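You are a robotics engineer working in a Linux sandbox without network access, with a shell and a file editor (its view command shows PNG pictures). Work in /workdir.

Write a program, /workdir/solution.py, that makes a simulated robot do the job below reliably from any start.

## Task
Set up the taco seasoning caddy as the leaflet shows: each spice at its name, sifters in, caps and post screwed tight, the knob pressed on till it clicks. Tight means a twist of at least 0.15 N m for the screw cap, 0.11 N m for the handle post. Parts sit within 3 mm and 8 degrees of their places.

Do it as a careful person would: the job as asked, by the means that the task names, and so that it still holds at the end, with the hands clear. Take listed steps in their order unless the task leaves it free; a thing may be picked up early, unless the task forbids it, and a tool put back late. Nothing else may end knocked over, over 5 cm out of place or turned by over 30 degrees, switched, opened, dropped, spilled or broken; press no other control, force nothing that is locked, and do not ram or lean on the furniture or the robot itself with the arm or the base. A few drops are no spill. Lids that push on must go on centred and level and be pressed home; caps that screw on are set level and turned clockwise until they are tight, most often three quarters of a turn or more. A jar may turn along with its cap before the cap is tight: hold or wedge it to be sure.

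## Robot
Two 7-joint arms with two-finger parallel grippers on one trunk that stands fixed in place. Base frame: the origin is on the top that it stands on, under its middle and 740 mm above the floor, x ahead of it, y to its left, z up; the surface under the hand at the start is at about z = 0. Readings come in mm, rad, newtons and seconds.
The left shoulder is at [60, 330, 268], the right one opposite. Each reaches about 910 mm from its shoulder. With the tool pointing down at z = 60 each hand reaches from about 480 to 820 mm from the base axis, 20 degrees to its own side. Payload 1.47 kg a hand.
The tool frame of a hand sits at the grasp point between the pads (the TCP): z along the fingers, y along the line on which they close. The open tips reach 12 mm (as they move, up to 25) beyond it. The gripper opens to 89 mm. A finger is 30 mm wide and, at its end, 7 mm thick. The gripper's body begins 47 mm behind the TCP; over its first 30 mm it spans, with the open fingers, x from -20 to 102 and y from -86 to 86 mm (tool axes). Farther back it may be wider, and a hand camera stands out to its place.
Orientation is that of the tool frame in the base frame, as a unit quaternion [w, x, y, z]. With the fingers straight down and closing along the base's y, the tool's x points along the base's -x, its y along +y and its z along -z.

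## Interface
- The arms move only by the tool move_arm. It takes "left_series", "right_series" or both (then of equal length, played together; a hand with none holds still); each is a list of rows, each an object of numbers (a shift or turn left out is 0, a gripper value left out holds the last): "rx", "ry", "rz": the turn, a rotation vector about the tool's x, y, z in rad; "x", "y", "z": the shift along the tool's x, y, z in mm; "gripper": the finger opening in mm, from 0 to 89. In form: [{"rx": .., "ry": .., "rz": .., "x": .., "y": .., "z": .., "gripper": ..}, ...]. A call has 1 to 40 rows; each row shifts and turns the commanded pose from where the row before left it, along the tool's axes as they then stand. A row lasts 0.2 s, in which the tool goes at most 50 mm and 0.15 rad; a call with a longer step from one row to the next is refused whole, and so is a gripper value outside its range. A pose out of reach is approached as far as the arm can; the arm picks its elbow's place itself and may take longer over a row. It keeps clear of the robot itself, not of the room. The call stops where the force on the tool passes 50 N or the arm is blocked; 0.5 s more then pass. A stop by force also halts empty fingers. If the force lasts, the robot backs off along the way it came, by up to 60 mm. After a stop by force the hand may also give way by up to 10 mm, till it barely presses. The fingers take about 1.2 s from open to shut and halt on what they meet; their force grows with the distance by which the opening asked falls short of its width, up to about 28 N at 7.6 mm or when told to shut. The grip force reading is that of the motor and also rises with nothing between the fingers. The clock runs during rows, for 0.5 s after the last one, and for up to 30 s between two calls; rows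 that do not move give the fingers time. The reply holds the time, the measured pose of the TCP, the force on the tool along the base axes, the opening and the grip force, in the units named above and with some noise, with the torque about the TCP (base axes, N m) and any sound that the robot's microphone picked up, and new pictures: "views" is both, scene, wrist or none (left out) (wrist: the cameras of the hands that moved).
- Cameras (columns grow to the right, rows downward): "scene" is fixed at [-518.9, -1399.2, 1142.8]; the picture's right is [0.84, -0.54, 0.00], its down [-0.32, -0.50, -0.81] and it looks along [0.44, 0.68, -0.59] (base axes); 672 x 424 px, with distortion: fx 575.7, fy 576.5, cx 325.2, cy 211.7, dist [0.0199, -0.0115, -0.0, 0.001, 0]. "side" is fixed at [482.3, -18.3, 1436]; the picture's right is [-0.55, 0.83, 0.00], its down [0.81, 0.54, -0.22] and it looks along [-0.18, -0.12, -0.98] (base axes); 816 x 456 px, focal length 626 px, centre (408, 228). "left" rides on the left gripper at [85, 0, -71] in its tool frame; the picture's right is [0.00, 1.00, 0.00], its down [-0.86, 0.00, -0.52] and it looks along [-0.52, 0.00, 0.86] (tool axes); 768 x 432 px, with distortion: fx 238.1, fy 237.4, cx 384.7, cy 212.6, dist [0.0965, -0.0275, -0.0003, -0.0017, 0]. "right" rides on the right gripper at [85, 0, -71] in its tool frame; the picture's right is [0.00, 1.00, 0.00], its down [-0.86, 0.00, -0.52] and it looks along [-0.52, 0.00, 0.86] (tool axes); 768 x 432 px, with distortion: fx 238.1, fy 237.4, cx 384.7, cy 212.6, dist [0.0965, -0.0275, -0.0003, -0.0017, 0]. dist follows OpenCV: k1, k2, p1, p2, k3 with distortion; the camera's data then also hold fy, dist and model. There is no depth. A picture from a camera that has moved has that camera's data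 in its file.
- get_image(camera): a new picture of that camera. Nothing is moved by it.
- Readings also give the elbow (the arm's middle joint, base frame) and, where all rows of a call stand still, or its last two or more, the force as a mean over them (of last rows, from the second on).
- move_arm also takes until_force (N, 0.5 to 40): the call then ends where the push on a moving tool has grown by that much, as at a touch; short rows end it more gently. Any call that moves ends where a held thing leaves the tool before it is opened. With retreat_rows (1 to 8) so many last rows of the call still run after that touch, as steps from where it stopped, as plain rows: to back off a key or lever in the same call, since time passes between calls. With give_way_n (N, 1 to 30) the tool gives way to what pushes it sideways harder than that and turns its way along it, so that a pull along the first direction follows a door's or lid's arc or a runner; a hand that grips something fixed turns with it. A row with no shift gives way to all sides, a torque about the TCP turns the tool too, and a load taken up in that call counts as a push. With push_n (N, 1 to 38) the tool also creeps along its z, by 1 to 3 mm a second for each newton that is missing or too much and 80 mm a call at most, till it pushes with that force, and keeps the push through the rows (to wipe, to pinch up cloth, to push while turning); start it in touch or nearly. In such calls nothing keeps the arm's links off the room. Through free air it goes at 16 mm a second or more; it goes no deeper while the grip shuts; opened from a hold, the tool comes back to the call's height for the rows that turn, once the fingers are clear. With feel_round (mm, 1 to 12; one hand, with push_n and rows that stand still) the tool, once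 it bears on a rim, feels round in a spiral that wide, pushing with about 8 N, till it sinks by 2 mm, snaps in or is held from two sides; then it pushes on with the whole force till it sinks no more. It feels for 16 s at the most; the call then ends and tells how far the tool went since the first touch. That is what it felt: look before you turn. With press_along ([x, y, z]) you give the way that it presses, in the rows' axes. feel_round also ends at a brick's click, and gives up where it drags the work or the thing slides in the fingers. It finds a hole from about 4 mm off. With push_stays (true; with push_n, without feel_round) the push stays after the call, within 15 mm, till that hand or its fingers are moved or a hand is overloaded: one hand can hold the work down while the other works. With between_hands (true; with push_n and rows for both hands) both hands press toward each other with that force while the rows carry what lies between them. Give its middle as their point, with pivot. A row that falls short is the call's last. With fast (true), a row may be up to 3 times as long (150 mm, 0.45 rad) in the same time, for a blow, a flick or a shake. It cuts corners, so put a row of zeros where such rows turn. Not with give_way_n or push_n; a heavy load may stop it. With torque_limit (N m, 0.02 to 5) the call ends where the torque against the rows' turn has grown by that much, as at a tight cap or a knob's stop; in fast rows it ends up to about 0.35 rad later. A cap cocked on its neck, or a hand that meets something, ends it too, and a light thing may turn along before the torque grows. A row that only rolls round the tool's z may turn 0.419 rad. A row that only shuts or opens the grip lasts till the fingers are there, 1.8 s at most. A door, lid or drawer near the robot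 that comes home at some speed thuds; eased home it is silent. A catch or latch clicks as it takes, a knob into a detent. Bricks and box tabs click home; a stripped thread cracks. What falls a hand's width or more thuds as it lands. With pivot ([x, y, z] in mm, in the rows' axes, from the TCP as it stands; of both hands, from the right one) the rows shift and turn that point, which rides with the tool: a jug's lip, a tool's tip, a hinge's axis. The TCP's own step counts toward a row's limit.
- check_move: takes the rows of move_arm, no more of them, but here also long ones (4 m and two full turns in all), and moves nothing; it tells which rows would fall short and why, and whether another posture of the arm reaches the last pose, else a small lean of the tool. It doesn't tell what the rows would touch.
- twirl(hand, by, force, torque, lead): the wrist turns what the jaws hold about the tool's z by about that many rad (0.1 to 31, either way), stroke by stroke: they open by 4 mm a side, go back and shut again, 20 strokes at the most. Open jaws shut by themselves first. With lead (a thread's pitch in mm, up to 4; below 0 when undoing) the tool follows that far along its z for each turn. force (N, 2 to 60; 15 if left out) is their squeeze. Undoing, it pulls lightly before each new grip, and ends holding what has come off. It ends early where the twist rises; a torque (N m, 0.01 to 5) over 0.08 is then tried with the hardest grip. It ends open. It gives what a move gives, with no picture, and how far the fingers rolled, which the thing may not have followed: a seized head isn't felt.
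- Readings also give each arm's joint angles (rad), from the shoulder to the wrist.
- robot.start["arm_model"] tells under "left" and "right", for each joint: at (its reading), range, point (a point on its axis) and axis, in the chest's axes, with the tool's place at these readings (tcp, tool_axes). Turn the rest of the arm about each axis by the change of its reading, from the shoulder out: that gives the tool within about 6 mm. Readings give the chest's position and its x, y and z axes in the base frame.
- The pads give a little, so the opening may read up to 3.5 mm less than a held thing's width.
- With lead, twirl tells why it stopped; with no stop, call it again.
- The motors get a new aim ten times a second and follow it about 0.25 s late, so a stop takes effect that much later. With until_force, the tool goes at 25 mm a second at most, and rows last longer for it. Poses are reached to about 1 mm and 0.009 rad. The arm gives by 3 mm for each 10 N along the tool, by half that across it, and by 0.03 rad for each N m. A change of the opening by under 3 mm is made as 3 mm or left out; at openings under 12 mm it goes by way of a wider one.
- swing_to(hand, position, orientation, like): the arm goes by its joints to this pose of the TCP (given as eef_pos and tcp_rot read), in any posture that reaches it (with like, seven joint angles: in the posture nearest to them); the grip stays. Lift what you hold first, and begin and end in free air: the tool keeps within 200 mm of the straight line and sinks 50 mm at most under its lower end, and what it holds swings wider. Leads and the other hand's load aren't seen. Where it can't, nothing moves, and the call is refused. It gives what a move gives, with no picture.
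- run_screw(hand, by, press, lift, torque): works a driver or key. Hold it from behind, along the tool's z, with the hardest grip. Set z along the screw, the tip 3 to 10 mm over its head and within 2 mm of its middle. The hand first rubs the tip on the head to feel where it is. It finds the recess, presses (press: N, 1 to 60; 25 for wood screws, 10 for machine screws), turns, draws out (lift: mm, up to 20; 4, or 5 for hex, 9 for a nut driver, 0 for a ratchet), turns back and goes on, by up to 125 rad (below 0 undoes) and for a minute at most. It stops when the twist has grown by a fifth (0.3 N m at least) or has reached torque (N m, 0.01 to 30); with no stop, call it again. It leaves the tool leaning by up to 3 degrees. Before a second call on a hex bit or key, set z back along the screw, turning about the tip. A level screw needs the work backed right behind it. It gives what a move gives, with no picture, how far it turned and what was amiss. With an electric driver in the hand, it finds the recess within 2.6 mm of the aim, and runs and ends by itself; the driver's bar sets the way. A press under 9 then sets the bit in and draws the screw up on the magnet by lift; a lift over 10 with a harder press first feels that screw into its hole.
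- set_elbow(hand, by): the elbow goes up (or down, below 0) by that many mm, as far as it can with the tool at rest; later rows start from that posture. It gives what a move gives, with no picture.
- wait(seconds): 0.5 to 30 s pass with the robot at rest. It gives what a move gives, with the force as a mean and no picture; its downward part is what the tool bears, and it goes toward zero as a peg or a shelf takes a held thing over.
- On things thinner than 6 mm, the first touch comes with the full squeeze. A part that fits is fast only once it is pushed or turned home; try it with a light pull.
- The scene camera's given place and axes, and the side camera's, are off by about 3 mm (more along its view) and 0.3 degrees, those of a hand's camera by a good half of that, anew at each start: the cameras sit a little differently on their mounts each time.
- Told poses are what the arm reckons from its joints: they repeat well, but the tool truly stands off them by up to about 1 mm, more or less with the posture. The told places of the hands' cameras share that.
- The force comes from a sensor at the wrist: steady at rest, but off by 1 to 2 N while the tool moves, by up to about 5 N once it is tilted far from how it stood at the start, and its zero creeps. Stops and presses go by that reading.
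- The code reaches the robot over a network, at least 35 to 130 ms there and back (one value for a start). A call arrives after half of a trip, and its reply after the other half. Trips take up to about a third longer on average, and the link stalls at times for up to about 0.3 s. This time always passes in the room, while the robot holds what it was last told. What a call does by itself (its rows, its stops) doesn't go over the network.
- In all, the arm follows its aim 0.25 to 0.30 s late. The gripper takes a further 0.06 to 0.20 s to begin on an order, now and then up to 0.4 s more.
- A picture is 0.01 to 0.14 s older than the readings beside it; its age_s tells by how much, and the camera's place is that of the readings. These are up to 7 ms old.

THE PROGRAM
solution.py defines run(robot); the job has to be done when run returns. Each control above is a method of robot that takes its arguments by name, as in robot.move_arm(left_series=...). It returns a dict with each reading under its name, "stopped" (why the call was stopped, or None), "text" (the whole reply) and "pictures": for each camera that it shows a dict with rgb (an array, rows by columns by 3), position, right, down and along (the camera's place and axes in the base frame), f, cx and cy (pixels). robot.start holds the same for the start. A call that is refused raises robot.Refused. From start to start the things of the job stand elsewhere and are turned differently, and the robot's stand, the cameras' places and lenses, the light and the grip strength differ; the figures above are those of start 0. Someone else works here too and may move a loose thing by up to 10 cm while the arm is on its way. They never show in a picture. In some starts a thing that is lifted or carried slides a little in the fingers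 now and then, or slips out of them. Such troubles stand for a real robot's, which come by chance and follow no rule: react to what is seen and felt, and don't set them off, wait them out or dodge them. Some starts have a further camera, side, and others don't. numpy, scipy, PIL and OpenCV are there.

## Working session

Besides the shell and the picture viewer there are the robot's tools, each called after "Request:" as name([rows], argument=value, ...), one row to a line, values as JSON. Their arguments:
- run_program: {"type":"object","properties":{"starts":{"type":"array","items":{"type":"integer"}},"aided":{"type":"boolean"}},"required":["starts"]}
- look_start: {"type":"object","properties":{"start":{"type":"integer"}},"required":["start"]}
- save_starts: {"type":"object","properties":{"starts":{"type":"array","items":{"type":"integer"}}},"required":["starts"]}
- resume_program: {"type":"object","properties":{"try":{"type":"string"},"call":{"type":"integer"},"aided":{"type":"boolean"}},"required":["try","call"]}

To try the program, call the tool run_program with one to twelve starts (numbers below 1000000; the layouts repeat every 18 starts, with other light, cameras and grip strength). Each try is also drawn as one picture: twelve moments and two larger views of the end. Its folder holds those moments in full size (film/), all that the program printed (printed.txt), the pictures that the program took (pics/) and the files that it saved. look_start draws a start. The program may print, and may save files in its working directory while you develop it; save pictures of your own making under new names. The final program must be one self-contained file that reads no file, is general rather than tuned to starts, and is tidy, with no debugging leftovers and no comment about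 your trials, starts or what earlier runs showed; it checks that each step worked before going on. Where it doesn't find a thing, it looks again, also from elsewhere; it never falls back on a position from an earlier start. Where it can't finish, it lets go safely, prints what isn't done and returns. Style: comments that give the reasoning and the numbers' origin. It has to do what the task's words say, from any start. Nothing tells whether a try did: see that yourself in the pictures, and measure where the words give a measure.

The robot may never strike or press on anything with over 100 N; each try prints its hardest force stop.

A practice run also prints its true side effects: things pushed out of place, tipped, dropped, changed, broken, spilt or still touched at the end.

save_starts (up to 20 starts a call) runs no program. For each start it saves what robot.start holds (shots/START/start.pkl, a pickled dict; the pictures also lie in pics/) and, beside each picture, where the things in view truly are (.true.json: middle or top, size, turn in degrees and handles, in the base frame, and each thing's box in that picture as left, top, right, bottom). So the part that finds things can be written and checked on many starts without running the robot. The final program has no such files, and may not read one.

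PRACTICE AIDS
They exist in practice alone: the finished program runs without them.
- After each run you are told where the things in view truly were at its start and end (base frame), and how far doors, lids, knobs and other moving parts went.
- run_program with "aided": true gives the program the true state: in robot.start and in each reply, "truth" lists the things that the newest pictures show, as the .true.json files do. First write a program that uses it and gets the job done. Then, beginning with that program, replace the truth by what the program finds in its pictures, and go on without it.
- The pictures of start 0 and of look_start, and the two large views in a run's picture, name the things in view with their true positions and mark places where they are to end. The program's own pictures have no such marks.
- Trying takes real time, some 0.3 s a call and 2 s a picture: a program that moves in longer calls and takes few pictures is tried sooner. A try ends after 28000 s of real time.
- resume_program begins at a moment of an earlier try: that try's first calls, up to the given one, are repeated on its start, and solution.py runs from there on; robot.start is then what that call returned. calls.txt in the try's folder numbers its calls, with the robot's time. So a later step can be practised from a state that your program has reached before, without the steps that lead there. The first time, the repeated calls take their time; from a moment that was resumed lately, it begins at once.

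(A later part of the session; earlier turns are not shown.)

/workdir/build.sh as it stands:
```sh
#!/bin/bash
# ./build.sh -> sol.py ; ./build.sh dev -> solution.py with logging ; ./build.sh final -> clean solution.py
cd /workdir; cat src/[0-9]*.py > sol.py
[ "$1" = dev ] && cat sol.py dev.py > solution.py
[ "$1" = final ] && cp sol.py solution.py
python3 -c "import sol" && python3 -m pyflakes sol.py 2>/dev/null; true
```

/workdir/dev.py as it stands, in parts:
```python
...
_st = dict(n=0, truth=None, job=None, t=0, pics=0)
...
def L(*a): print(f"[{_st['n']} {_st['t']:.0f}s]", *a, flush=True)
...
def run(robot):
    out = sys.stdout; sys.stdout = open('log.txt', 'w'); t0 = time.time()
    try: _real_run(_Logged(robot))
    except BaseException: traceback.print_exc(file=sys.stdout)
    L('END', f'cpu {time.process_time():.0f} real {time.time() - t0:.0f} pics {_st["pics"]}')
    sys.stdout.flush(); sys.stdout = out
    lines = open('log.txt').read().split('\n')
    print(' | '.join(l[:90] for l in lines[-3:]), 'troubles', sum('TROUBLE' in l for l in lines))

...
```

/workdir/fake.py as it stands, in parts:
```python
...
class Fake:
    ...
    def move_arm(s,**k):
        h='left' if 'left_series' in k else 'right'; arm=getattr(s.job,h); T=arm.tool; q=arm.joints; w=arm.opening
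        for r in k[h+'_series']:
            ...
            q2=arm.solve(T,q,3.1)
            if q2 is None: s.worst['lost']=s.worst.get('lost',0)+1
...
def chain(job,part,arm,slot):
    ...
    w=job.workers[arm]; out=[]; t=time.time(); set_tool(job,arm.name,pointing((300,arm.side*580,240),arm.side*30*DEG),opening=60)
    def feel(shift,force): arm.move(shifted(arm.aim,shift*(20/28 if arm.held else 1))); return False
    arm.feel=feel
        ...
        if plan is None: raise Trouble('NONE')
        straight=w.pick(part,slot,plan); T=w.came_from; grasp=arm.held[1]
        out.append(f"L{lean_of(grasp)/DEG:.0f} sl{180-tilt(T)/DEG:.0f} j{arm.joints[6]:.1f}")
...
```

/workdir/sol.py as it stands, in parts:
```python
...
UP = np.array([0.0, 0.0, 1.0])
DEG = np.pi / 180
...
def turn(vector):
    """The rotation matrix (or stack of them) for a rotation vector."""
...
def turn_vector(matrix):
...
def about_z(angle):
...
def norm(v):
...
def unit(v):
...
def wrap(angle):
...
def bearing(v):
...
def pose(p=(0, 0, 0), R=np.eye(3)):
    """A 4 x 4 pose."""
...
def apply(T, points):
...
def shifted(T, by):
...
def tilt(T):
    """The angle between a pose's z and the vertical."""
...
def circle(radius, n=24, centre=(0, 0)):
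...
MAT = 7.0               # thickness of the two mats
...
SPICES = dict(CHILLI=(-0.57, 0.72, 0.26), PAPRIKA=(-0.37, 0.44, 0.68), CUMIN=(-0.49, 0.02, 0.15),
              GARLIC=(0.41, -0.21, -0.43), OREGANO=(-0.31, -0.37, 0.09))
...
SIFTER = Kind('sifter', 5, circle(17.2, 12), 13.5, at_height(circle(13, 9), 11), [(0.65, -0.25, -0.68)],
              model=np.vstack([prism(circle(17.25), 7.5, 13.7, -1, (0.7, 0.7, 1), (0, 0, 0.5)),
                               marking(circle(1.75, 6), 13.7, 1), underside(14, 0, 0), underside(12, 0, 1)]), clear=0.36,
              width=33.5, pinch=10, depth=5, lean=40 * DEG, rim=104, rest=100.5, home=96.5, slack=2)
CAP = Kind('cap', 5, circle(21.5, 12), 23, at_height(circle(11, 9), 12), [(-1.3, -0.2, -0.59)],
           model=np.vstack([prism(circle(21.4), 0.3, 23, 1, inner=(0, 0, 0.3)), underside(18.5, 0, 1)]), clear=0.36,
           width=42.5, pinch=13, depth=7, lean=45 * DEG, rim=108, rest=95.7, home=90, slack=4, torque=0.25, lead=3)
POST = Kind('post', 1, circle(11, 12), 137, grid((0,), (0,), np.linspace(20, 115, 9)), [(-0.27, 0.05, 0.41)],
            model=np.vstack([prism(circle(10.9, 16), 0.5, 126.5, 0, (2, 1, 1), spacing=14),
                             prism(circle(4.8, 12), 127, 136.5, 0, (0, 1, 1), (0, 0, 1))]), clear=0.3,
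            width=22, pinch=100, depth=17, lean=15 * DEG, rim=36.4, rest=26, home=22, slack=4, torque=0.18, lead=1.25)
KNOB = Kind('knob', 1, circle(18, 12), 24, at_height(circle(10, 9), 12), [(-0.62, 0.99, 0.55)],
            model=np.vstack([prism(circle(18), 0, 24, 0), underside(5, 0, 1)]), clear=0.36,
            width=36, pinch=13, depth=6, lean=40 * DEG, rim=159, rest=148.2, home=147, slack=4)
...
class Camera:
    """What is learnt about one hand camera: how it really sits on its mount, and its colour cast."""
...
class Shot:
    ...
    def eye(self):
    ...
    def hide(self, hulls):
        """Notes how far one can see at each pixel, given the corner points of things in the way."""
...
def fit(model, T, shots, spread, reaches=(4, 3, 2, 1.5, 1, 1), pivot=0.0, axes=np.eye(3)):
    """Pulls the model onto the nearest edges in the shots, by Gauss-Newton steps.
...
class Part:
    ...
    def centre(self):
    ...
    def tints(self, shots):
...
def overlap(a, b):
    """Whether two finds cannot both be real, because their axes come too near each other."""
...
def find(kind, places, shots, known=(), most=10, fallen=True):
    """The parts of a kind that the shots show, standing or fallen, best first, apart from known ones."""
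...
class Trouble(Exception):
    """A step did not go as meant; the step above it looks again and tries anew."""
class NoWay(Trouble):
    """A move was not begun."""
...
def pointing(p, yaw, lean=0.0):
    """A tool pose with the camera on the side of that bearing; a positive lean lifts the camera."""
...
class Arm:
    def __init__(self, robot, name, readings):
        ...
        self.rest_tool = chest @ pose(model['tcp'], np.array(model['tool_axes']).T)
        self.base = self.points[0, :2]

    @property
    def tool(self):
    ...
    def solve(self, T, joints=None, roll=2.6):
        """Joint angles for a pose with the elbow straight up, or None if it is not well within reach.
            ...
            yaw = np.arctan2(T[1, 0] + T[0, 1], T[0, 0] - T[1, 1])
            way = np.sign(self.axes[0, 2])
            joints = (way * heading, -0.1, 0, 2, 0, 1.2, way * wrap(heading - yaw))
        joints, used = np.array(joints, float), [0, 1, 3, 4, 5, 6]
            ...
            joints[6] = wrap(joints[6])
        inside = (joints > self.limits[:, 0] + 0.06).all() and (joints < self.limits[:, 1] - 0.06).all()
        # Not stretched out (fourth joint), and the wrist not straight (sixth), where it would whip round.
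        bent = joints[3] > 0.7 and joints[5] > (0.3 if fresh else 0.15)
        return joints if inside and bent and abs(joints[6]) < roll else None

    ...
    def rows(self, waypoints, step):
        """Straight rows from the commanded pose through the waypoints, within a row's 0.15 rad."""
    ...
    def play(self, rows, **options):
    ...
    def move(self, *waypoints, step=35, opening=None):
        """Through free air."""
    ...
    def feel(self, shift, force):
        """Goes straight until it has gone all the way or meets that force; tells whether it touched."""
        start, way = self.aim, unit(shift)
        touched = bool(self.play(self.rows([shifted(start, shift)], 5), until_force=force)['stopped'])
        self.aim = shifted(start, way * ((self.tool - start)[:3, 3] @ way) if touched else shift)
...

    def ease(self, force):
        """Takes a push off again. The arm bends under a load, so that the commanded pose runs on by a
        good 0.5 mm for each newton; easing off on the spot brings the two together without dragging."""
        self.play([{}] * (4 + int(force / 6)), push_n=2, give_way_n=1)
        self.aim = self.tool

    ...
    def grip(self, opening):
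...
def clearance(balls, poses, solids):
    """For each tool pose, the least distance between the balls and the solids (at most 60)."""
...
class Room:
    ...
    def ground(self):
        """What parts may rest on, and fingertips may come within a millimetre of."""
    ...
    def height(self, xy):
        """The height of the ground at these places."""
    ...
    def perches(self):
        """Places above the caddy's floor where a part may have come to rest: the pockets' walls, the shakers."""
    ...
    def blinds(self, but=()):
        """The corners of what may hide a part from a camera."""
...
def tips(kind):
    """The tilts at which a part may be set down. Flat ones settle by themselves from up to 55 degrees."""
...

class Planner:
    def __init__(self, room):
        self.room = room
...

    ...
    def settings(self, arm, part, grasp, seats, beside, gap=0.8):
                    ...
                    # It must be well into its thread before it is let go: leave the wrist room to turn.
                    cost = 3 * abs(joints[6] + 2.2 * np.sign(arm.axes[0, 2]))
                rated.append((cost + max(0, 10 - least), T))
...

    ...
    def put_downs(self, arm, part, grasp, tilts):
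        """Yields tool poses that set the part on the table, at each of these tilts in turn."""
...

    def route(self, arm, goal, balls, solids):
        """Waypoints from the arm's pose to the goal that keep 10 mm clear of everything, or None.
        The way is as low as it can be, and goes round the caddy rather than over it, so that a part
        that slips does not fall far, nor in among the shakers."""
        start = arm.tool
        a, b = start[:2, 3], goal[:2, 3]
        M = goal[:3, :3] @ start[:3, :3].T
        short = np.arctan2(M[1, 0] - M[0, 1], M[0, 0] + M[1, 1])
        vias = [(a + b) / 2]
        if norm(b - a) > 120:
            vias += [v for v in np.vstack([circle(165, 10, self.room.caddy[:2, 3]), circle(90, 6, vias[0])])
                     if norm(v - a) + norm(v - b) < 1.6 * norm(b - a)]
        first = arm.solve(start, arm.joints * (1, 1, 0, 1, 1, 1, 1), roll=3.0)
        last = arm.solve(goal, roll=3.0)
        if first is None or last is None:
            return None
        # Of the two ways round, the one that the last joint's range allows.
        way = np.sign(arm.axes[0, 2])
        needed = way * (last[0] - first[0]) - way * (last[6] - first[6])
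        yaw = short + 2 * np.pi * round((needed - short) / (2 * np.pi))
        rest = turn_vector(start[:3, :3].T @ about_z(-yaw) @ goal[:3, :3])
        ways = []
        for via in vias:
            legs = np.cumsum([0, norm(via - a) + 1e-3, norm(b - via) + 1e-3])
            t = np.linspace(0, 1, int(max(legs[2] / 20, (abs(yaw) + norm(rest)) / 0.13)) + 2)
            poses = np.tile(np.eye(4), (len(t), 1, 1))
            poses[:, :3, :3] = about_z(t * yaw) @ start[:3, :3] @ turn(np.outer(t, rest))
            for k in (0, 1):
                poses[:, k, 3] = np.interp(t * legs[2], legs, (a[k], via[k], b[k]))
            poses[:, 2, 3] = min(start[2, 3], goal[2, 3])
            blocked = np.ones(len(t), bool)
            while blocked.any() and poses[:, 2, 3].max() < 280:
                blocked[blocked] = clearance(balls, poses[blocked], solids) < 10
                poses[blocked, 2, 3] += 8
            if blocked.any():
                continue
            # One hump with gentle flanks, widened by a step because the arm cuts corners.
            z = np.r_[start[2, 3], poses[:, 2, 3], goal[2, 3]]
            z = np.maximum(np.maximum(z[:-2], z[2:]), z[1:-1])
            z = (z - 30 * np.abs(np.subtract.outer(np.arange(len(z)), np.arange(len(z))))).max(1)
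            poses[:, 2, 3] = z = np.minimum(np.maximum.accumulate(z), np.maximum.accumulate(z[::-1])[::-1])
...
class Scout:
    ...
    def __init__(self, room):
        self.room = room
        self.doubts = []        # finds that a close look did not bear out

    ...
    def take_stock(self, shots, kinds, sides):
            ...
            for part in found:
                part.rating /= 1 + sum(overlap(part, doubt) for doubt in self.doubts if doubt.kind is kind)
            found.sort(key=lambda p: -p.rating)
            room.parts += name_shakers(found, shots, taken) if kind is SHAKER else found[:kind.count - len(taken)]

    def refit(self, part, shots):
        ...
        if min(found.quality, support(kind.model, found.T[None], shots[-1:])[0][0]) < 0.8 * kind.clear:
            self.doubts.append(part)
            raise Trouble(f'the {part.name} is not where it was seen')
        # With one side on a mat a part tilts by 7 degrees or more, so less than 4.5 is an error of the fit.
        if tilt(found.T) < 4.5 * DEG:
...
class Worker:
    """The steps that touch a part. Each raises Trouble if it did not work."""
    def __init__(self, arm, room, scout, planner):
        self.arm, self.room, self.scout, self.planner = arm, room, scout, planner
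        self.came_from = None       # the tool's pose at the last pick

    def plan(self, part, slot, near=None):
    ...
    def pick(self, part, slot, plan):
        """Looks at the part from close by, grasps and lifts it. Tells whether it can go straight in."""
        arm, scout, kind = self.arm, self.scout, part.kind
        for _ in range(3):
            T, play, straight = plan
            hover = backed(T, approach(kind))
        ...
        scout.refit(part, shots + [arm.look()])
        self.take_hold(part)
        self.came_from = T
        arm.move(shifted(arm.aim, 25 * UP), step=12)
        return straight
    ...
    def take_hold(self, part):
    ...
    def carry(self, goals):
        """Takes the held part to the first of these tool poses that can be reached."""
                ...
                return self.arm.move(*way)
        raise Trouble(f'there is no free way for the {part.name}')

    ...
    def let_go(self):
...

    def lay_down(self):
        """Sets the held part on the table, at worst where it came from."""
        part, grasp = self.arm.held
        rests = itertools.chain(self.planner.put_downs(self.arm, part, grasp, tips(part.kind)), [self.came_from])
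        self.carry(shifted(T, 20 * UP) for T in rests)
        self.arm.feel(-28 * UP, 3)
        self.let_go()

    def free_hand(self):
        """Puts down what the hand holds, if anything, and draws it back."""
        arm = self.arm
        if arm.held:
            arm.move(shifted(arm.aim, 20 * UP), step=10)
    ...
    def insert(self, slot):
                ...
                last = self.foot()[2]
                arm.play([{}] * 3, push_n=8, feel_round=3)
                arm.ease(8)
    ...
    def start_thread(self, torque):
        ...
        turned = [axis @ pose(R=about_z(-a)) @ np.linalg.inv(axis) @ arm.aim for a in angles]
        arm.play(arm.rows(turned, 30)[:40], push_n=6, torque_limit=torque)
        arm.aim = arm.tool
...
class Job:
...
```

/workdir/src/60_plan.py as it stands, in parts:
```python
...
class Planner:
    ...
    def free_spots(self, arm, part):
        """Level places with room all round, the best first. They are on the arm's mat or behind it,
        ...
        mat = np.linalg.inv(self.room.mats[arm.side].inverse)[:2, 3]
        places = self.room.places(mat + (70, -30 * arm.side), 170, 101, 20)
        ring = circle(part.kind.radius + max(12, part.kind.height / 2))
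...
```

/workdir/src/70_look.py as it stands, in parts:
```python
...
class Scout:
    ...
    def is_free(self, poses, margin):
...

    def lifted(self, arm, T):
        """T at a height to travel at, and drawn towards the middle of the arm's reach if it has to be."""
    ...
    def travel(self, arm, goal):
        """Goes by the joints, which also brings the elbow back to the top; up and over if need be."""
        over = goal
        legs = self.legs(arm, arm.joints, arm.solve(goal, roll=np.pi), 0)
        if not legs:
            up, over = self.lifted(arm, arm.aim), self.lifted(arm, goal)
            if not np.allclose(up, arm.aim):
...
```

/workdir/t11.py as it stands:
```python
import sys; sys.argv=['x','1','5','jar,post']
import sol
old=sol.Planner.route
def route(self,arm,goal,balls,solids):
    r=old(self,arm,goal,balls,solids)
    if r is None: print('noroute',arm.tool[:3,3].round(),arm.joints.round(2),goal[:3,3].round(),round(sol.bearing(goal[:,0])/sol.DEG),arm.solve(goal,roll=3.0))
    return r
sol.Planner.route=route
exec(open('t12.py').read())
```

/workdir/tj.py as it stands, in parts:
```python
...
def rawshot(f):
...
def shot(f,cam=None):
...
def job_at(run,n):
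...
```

```bash
cd /workdir && python3 - <<'EOF'
p='src/60_plan.py'; s=open(p).read()
a=s.index("    def route(self")
new='''    def route(self, arm, goal, balls, solids):
        """Waypoints from the arm's pose to the goal that keep 10 mm clear of everything, or None.
        The way is as low as it can be, and goes round the caddy rather than over it, so that a part
        that slips does not fall far, nor in among the shakers."""
        start = arm.tool
        a, b = start[:2, 3], goal[:2, 3]
        first = arm.solve(start, arm.joints * (1, 1, 0, 1, 1, 1, 1), roll=3.0)
        last = arm.solve(goal, roll=3.0)
        if first is None or last is None:
            return None
        # Of the two ways to turn round, the one that the last joint's range allows.
        M = goal[:3, :3] @ start[:3, :3].T
        short = np.arctan2(M[1, 0] - M[0, 1], M[0, 0] + M[1, 1])
        needed = arm.sense * (last[0] - first[0] - last[6] + first[6])
        yaw = short + 2 * np.pi * round((needed - short) / (2 * np.pi))
        rest = turn_vector(start[:3, :3].T @ about_z(-yaw) @ goal[:3, :3])
        vias = [(a + b) / 2]
        if norm(b - a) > 120:
            vias += [v for v in np.vstack([circle(165, 10, self.room.caddy[:2, 3]), circle(90, 6, vias[0])])
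                     if norm(v - a) + norm(v - b) < 1.6 * norm(b - a)]
        # The hand changes its lean evenly on the way, or else, where the arm cannot follow that, late or early.
        for late in (0, 1, -1):
            ways = []
            for via in vias:
                legs = np.cumsum([0, norm(via - a) + 1e-3, norm(b - via) + 1e-3])
                t = np.linspace(0, 1, int(max(legs[2] / 20, (abs(yaw) + 2 ** abs(late) * norm(rest)) / 0.13)) + 2)
                poses = np.tile(np.eye(4), (len(t), 1, 1))
                poses[:, :3, :3] = about_z(t * yaw) @ start[:3, :3] @ turn(np.outer(np.clip(t + late * (t * late - max(late, 0)), 0, 1), rest))
                for k in (0, 1):
                    poses[:, k, 3] = np.interp(t * legs[2], legs, (a[k], via[k], b[k]))
                if raise_clear(poses, start[2, 3], goal[2, 3], balls, solids):
                    over = norm(poses[:, :2, 3] - self.room.caddy[:2, 3]) < 60
                    ways.append((legs[2] * np.mean(30 + poses[:, 2, 3] - poses[:, 2, 3].min() + 200 * over), poses))
            for _, poses in sorted(ways, key=lambda w: w[0]):
                joints = first
                for T in poses[1::2]:
                    joints = None if joints is None else arm.solve(T, joints, roll=max(2.7, abs(first[6]) + 0.1))
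                if joints is not None:
                    return [*poses, goal]
        return None

'''
new=new.replace("for late in (0, 1, -1):","for begin, end in ((0, 1), (0.5, 1), (0, 0.5)):")
new=new.replace("(abs(yaw) + 2 ** abs(late) * norm(rest))","(abs(yaw) + norm(rest) / (end - begin))")
new=new.replace("np.clip(t + late * (t * late - max(late, 0)), 0, 1)","np.interp(t, (begin, end), (0, 1))")
s=s[:a]+new
s=s.replace('''class Planner:
    def __init__''','''def raise_clear(poses, first, last, balls, solids):
    """Sets the heights of a way that runs from one height to another. Tells whether it clears the solids."""
    poses[:, 2, 3] = min(first, last)
    blocked = np.ones(len(poses), bool)
    while blocked.any() and poses[:, 2, 3].max() < 280:
        blocked[blocked] = clearance(balls, poses[blocked], solids) < 10
        poses[blocked, 2, 3] += 8
    # One hump with gentle flanks, widened by a step because the arm cuts corners.
    z = np.r_[first, poses[:, 2, 3], last]
    z = np.maximum(np.maximum(z[:-2], z[2:]), z[1:-1])
    z = (z - 30 * np.abs(np.subtract.outer(np.arange(len(z)), np.arange(len(z))))).max(1)
    poses[:, 2, 3] = np.minimum(np.maximum.accumulate(z), np.maximum.accumulate(z[::-1])[::-1])
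    return not blocked.any()


class Planner:
    def __init__''')
s=s.replace("np.sign(arm.axes[0, 2])","arm.sense")
open(p,'w').write(s)

p='src/40_arm.py'; s=open(p).read()
s=s.replace("""        self.base = self.points[0, :2]
""","""        self.base = self.points[0, :2]
        self.sense = np.sign(self.axes[0, 2])       # 1 if a clockwise turn of the hand, seen from above, raises the last joint
""")
s=s.replace("""            way = np.sign(self.axes[0, 2])
            joints = (way * heading, -0.1, 0, 2, 0, 1.2, way * wrap(heading - yaw))""","""            joints = (self.sense * heading, -0.1, 0, 2, 0, 1.2, self.sense * wrap(heading - yaw))""")
s=s.replace("self.play(self.rows([shifted(start, shift)], 5), until_force=force)","self.play(self.rows([shifted(start, shift)], max(5, norm(shift) / 39)), until_force=force)")
s=s.replace('''    def ease(self, force):''','''    def push(self, rows, force, **options):
        """Plays the rows while pressing straight down, however the hand leans."""
        self.play(rows, push_n=force, press_along=(-self.aim[2, :3]).tolist(), **options)

    def ease(self, force):''')
s=s.replace("self.play([{}] * (4 + int(force / 6)), push_n=2, give_way_n=1)","self.push([{}] * (4 + int(force / 6)), 2, give_way_n=1)")
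open(p,'w').write(s)

p='src/80_work.py'; s=open(p).read()
s=s.replace("np.sign(arm.axes[0, 2])","arm.sense")
s=s.replace("        self.came_from = None       # the tool's pose at the last pick\n","").replace("        self.came_from = T\n","")
a=s.index("    def lay_down"); b=s.index("    def free_hand")
s=s[:a]+'''    def lay_down(self):
        """Sets the held part on a free place of the table; if there is no way to one, right where it is."""
        arm = self.arm
        part, grasp = arm.held
        try:
            self.carry(shifted(T, 20 * UP) for T in self.planner.put_downs(arm, part, grasp, tips(part.kind)))
        except NoWay:
            pass
        arm.feel(-(apply(arm.aim @ grasp, part.kind.hull)[:, 2].min() + 6) * UP, 3)
        self.let_go()

'''+s[b:]
s=s.replace("raise Trouble(f'there is no free way for the {part.name}')","raise NoWay(f'there is no free way for the {part.name}')")
s=s.replace("arm.play([{}] * 3, push_n=8, feel_round=3)","arm.push([{}] * 3, 8, feel_round=3)")
s=s.replace("arm.play(arm.rows(turned, 30)[:40], push_n=6, torque_limit=torque)","arm.push(arm.rows(turned, 30)[:40], 6, torque_limit=torque)")
open(p,'w').write(s)

p='src/70_look.py'; s=open(p).read()
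a=s.index("        # With one side on a mat a part tilts")
s=s[:a]+'''        part.T, part.quality = self.settled(kind, found.T), found.quality

    def settled(self, kind, T):
        """Takes the small errors of tilt and height out of the pose of a part that rests on level ground."""
        up, k = T[2, :3], np.abs(T[2, :3]).argmax()
        face = np.eye(3)[k] * np.sign(up[k]) if kind.square or k == 2 else unit(up * (1, 1, 0))
        # With one side on a mat a part tilts by 5 degrees (the post by less, and it is left so).
        if face @ up < np.cos(min(4.5 * DEG, 4 / kind.height * (k != 2) or 1)):
            return T
        R = T[:3, :3] @ turn(np.cross(face, up))
        T = pose(apply(T, kind.middle) - R @ kind.middle, R)
        hull = apply(T, kind.hull)
        gaps = self.room.height(hull[:, :2]) - hull[:, 2].min()
        gap = gaps[np.abs(gaps).argmin()]
        return shifted(T, gap * UP) if abs(gap) < MAT / 2 else T
'''
s=s.replace('''        # With one side on a mat a part tilts by 5 degrees (the post by less, and it is left so).
        if face @ up < np.cos(min(4.5 * DEG, 4 / kind.height * (k != 2) or 1)):
''','''        # One end may be up on a mat; a tilt of less than half that is an error of the fit.
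        if norm(np.cross(face, up)) * (kind.width if k == 2 else max(kind.width, kind.height)) > MAT / 2:
''')
open(p,'w').write(s)
p='fake.py'; s=open(p).read()
s=s.replace("T=w.came_from;","T=arm.tool;").replace("shift*(20/28 if arm.held else 1)","(-20*UP if arm.held else shift)")
open(p,'w').write(s)
EOF
./build.sh; grep -n "axes\[0, 2\]" sol.py; cat > t13.py <<'EOF'
from tj import *
run='runs/016_start8'; job,p=job_at(run,41); fs=sorted(glob.glob(run+'/s[0-9]*.pkl')); cam=Camera(); q=rawshot(fs[12]); cam.mount=q['mount']; cam.wood=q['wood']; print(q['hand'])
shots=[shot(f,cam) for f in fs[5:10]]; room=job.room; room.parts=[]
for s in shots: s.hide(room.blinds())
places=room.places(np.array([380,0]),320,760); places=np.vstack([places[places[:,1]-room.caddy[1,3]<130],room.perches()])
for k in (SIFTER,CAP,KNOB):
  for q in find(k,places,shots): print(k.name,q.centre.round(),round(tilt(q.T)/DEG),round(q.rating,1),round(q.quality,2),q.tints(shots).round(2))
EOF
(python3 t11.py > tmp/mc1.txt &  python3 t13.py; wait); tail -3 tmp/mc1.txt | cut -c1-200; awk '/=== start 8/,/=== start 9/' summ.txt | grep sifter
```

```text
618:        self.sense = np.sign(self.axes[0, 2])       # 1 if a clockwise turn of the hand, seen from above, raises the last joint
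right
sifter [ 306. -435.   15.] 1 12.6 0.71 [0.99]
sifter [ 263. -272.   14.] 1 12.5 0.7 [0.98]
sifter [ 252. -440.   15.] 1 12.5 0.69 [0.98]
sifter [ 246. -391.   15.] 2 11.7 0.69 [0.98]
sifter [ 252. -104.   37.] 88 9.8 0.49 [0.79]
sifter [ 181. -345.    7.] 1 8.9 0.63 [0.99]
cap [ 449. -290.   19.] 3 12.4 0.7 [0.84]
cap [ 383. -290.   19.] 3 12.2 0.7 [0.72]
cap [ 396. -369.   20.] 2 11.9 0.69 [0.76]
cap [ 464. -358.   21.] 3 10.2 0.67 [0.83]
cap [ 311. -517.   13.] 2 8.2 0.63 [0.65]
knob [ 478. -460.   20.] 7 9.3 0.68 [0.79]
noroute [239. 287.  63.] [ 0.88 -0.32  0.    3.09 -0.89  0.89 -0.45] [257. 379.  58.] 100 [-0.78900148 -0.21650579  0.          2.90281205  0.66461844  1.01802545  0.43582146]
noroute [239. 287.  63.] [ 0.88 -0.32  0.    3.09 -0.89  0.89 -0.45] [262. 379.  58.] 80 [-0.67401851 -0.08826262  0.          2.76264622  0.50087325  1.0852429   0.34325171]
BAD 7 shaker lying [247. 301.] near 127 d 190 6s L50 sl40 j-0.5 >[247. 301.] t90 j-0.6 | L50 sl40 j-0.5 >[247. 301.] t90 j-0.6 | L50 sl40 j-0.5 >[247. 301.] t90 j-0.6 | L50 sl40 j-0.5 >[247. 301.] t90
   sifter insert [182.0, -344.0, 7.0] [34.0, 34.0, 13.0] -7.0 0 [0.0, 13.0] 
   sifter insert [246.0, -390.0, 14.0] [34.0, 34.0, 13.0] 177.0 0 [7.0, 20.0] 
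   sifter insert [252.0, -440.0, 14.0] [34.0, 34.0, 13.0] -90.0 0 [7.0, 20.0] 
   sifter insert [263.0, -272.0, 14.0] [34.0, 34.0, 13.0] -81.0 0 [7.0, 20.0] 
   sifter insert [306.0, -435.0, 14.0] [34.0, 34.0, 13.0] -82.0 0 [7.0, 20.0] 
```

```bash
cd /workdir && cat > t11.py <<'EOF'
import sys; sys.argv=['x','1','5','jar,post']
import sol
old=sol.Planner.route; n=0
def route(self,arm,goal,balls,solids):
    global n
    r=old(self,arm,goal,balls,solids)
    if r is None:
        so=arm.solve
        def solve(T,j=None,roll=2.6):
            q=so(T,j,roll)
            if q is None: print('  fail at',T[:3,3].round(),round(sol.bearing(T[:,1])/sol.DEG),round(180-sol.tilt(T)/sol.DEG),None if j is None else j.round(2))
            return q
        arm.solve=solve; print('goal',goal[:3,3].round(),round(sol.bearing(goal[:,1])/sol.DEG)); old(self,arm,goal,balls,solids); arm.solve=so; n+=1
        if n>1: sys.exit()
    return r
sol.Planner.route=route
exec(open('t12.py').read())
EOF
python3 t11.py | tail -40 | cut -c1-150
```

```text
OK  8 shaker lying [360. 125.] near 129 d 363 2s L60 sl30 j-0.4 >[572. 231.] t0 j-2.5 views(1, 5) | L0 sl0 j-1.2 | {'clear': 6.1}
OK  0 post lying [216. 192.] near 144 d 208 2s L-105 sl15 j0.6 >[569. 134.] t90 j0.6 | L50 sl40 j-1.0 >[569. 134.] t0 j-2.2 | L0 sl0 j-0.9 | {'clear':
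OK  3 shaker lying [356. 260.] near 115 d 305 2s L95 sl5 j0.7 >[576. 322.] t90 j1.5 views(1, 5) | L-30 sl60 j-2.5 | {'clear': 4.0}
OK  0 post lying [285.  81.] near 196 d 335 2s L45 sl45 j0.6 >[569. 134.] t0 j2.0 | L0 sl0 j1.2 | {'clear': 7.9}
goal [514. 393.  77.] -150
  fail at [239. 287.  63.] 150 40 [ 0.88 -0.32  0.    3.09 -0.89  0.89 -0.45]
goal [518. 394.  77.] -170
  fail at [239. 287.  63.] 150 40 [ 0.88 -0.32  0.    3.09 -0.89  0.89 -0.45]
```

```bash
cd /workdir && python3 - <<'EOF'
p='src/40_arm.py'; s=open(p).read()
s=s.replace("""        inside = (joints > self.limits[:, 0] + 0.06).all() and (joints < self.limits[:, 1] - 0.06).all()
""","""        # A goal must leave more to spare than a pose on the way.
        spare = 0.12 if fresh else 0.01
        inside = (joints > self.limits[:, 0] + spare).all() and (joints < self.limits[:, 1] - spare).all()
""")
s=s.replace("        # Not stretched out (fourth joint), and the wrist not straight (sixth), where it would whip round.\n        bent = joints[3] > 0.7 and joints[5] > (0.3 if fresh else 0.15)","        # Not stretched out (fourth joint), and the wrist not straight (sixth), where it would whip round.\n        bent = joints[3] > 0.6 + spare and joints[5] > 0.17 + spare")
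open(p,'w').write(s)
p='src/70_look.py'; s=open(p).read()
s=s.replace("""                part.rating /= 1 + sum(overlap(part, doubt) for doubt in self.doubts if doubt.kind is kind)
""","""                # A fallen part is the rarer thing, and so is more often a label or a shadow that looks like one.
                part.rating /= 1 + 0.4 * (tilt(part.T) > 0.8) + sum(overlap(part, d) for d in self.doubts if d.kind is kind)
""")
s=s.replace("            self.doubts.append(part)\n","")
s=s.replace("# finds that a close look did not bear out","# finds at which a pick came to nothing")
open(p,'w').write(s)
p='src/80_work.py'; s=open(p).read()
s=s.replace("""        arm, scout, kind = self.arm, self.scout, part.kind
        for _ in range(3):""","""        arm, scout, kind = self.arm, self.scout, part.kind
        scout.doubts.append(Part(kind, part.T))
        for _ in range(3):""")
s=s.replace("""        self.take_hold(part)
        arm.move(shifted(arm.aim, 25 * UP), step=12)""","""        self.take_hold(part)
        scout.doubts.pop()
        arm.move(shifted(arm.aim, 25 * UP), step=12)""")
open(p,'w').write(s)
EOF
./build.sh; grep -n "roll=np.pi\|, np.pi)" sol.py; (timeout 550 python3 t12.py 1 40 jar,post > tmp/mc1.txt &  timeout 550 python3 t12.py 3 45 cap,sifter,knob > tmp/mc2.txt; wait); cat tmp/mc1.txt tmp/mc2.txt | cut -c1-3 | sort | uniq -c;  grep -h 'BAD\|lost\|: -' tmp/mc1.txt tmp/mc2.txt | cut -c1-250
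```

```text
1141:            if self.is_free([high], 14) and arm.solve(high, roll=np.pi) is not None:
1152:            joints = arm.solve(middle, (start + end) / 2, np.pi)
1162:        legs = self.legs(arm, arm.joints, arm.solve(goal, roll=np.pi), 0)
1167:            legs = self.legs(arm, arm.joints, arm.solve(over, roll=np.pi))
      3 BAD
     82 OK 
BAD 7 sifter flip [ 311. -272.] near 26 d 258 14s L-180 sl0 j-0.1 >[ 519. -286.] t180 j-0.3 | L-180 sl0 j0.5 >[ 519. -286.] t180 j0.4 views(1, 5) | L-180 sl0 j-0.3 >[ 519. -286.] t180 j-0.3 views(1, 5) | L-180 sl0 j0.5 >[ 519. -286.] t180 j0.4 views(
BAD 7 sifter flip [ 231. -140.] near 81 d 256 14s L-180 sl0 j-1.1 >[ 519. -286.] t180 j-0.6 views(1, 5) | L-180 sl0 j0.2 >[ 519. -286.] t180 j0.1 views(1, 5) | L-180 sl0 j-0.7 >[ 519. -286.] t180 j-0.6 views(1, 5) | L-180 sl0 j0.2 >[ 519. -286.] t180
BAD 7 sifter flip [ 125. -131.] near 105 d 209 13s L170 sl10 j-0.0 >[ 519. -286.] t180 j-0.2 views(1, 5) | L-180 sl0 j0.2 >[ 519. -286.] t180 j0.1 views(1, 5) | L-180 sl0 j-0.7 >[ 519. -286.] t180 j-0.6 views(1, 5) | L-180 sl0 j0.2 >[ 519. -286.] t18
```

```bash
cd /workdir && python3 - <<'EOF'
p='src/60_plan.py'; s=open(p).read()
s=s.replace("mat + (70, -30 * arm.side), 170, 101, 20)","mat + (90, -30 * arm.side), 191, 101, 20)")
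open(p,'w').write(s)
p='src/70_look.py'; s=open(p).read()
s=s.replace("def lifted(self, arm, T):","def lifted(self, arm, T, joints=None):")
s=s.replace("arm.solve(high, roll=np.pi) is not None","arm.solve(high, joints, np.pi) is not None")
s=s.replace("self.lifted(arm, arm.aim), self.lifted(arm, goal)","self.lifted(arm, arm.aim, arm.joints), self.lifted(arm, goal)")
s=s.replace("""        over = goal
        legs = self.legs(arm, arm.joints, arm.solve(goal, roll=np.pi), 0)
""","""        over, end = goal, arm.solve(goal, roll=np.pi)
        legs = end is not None and self.legs(arm, arm.joints, end, 0)
""")
open(p,'w').write(s)
p='dev.py'; s=open(p).read()
s=s.replace("""pics {_st["pics"]}')""","""pics {_st["pics"]} MB {__import__("resource").getrusage(0).ru_maxrss // 1024}')""")
open(p,'w').write(s)
EOF
./build.sh dev; timeout 200 python3 t12.py 3 9 sifter | cut -c1-200
cat > devexp.py <<'EOF'
# starts >= 1000: mini job with deliberate drops
_k = int(os.getcwd().split('start')[-1])
_rng = np.random.default_rng(_k)
if _k >= 1000:
    _old_survey = Job.survey
    def _survey(self):
        _old_survey(self); keep = list(_rng.choice(list(SPICES), 2, replace=False))
        self.slots = [s for s in self.slots if s.kind in (POST, KNOB) or s.name.split()[-1] in keep]
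    Job.survey = _survey
    _old_insert = Worker.insert; _dropped = {}
    def _insert(self, slot):
        arm, kind = self.arm, slot.kind
        if _dropped.get(kind, 0) >= 1: return _old_insert(self, slot)
        _dropped[kind] = _dropped.get(kind, 0) + 1
        part, grasp = arm.held
        for _ in range(200):
            spots = self.planner.free_spots(arm, part); p = spots[_rng.integers(len(spots))] * (1, 1, 0)
            p[0] = min(p[0], 430)
            lean = _rng.choice([-50, -45, 50, 60]) * DEG
            T = pointing(p + (_rng.uniform(110, 140) + 70 * (kind is POST)) * UP, _rng.uniform(0, 6.3), lean)
            if arm.solve(T) is None or not self.scout.is_free([T], 20): continue
            try: self.carry([T]); break
            except NoWay: pass
        arm.held = None; arm.grip(kind.width + 20); arm.play([{}] * 8)
        L('DROPPED', part.name, T[:3, 3], lean / DEG)
        raise Trouble('dev drop')
    Worker.insert = _insert
EOF
```

```text
OK  7 sifter flip [ 283. -290.] near 54 d 227 4s L145 sl35 j0.7 >[ 558. -286.] t90 j-2.5 views(0, 5) | L-85 sl5 j1.6 >[ 558. -286.] t40 j0.7 views(1, 5) | L0 sl0 j0.9 | {'clear': 1.0}
OK  3 sifter lying [ 239. -356.] near 117 d 180 1s L40 sl52 j0.7 | {'clear': 0.9}
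OK  0 sifter up [ 307. -500.] near 78 d 299 1s L0 sl0 j-0.3 | {'clear': 6.5}
OK  3 sifter flip [ 176. -236.] near 86 d 149 4s L145 sl35 j0.0 >[ 589. -336.] t90 j-2.5 | L-80 sl10 j2.0 >[ 589. -336.] t40 j0.9 | L0 sl0 j0.5 | {'clear': 1.0}
OK  7 sifter flip [ 311. -272.] near 26 d 258 5s L145 sl35 j0.3 >[ 558. -286.] t90 j-2.5 views(0, 5) | L-85 sl5 j1.6 >[ 558. -286.] t40 j0.7 views(1, 5) | L0 sl0 j0.9 | {'clear': 1.0}
OK  3 sifter flip [ 338. -279.] near 26 d 283 4s L145 sl35 j0.0 >[ 589. -336.] t90 j-2.5 | L-80 sl10 j2.0 >[ 589. -336.] t40 j0.9 | L0 sl0 j0.5 | {'clear': 1.0}
OK  8 sifter lying [ 506. -387.] near 30 d 449 1s L-35 sl56 j-2.3 | {'clear': 7.2}
OK  8 sifter flip [ 324. -342.] near 55 d 264 4s L145 sl35 j0.6 >[ 609. -436.] t90 j-2.4 | L-85 sl5 j1.7 >[ 609. -436.] t40 j0.8 | L0 sl0 j1.4 | {'clear': 1.0}
OK  4 sifter flip [ 508. -104.] near 32 d 502 1s L145 sl35 j-1.1 >[ 546. -214.] t90 j-2.5 | L-40 sl50 j2.5 | {'clear': 1.0}
```

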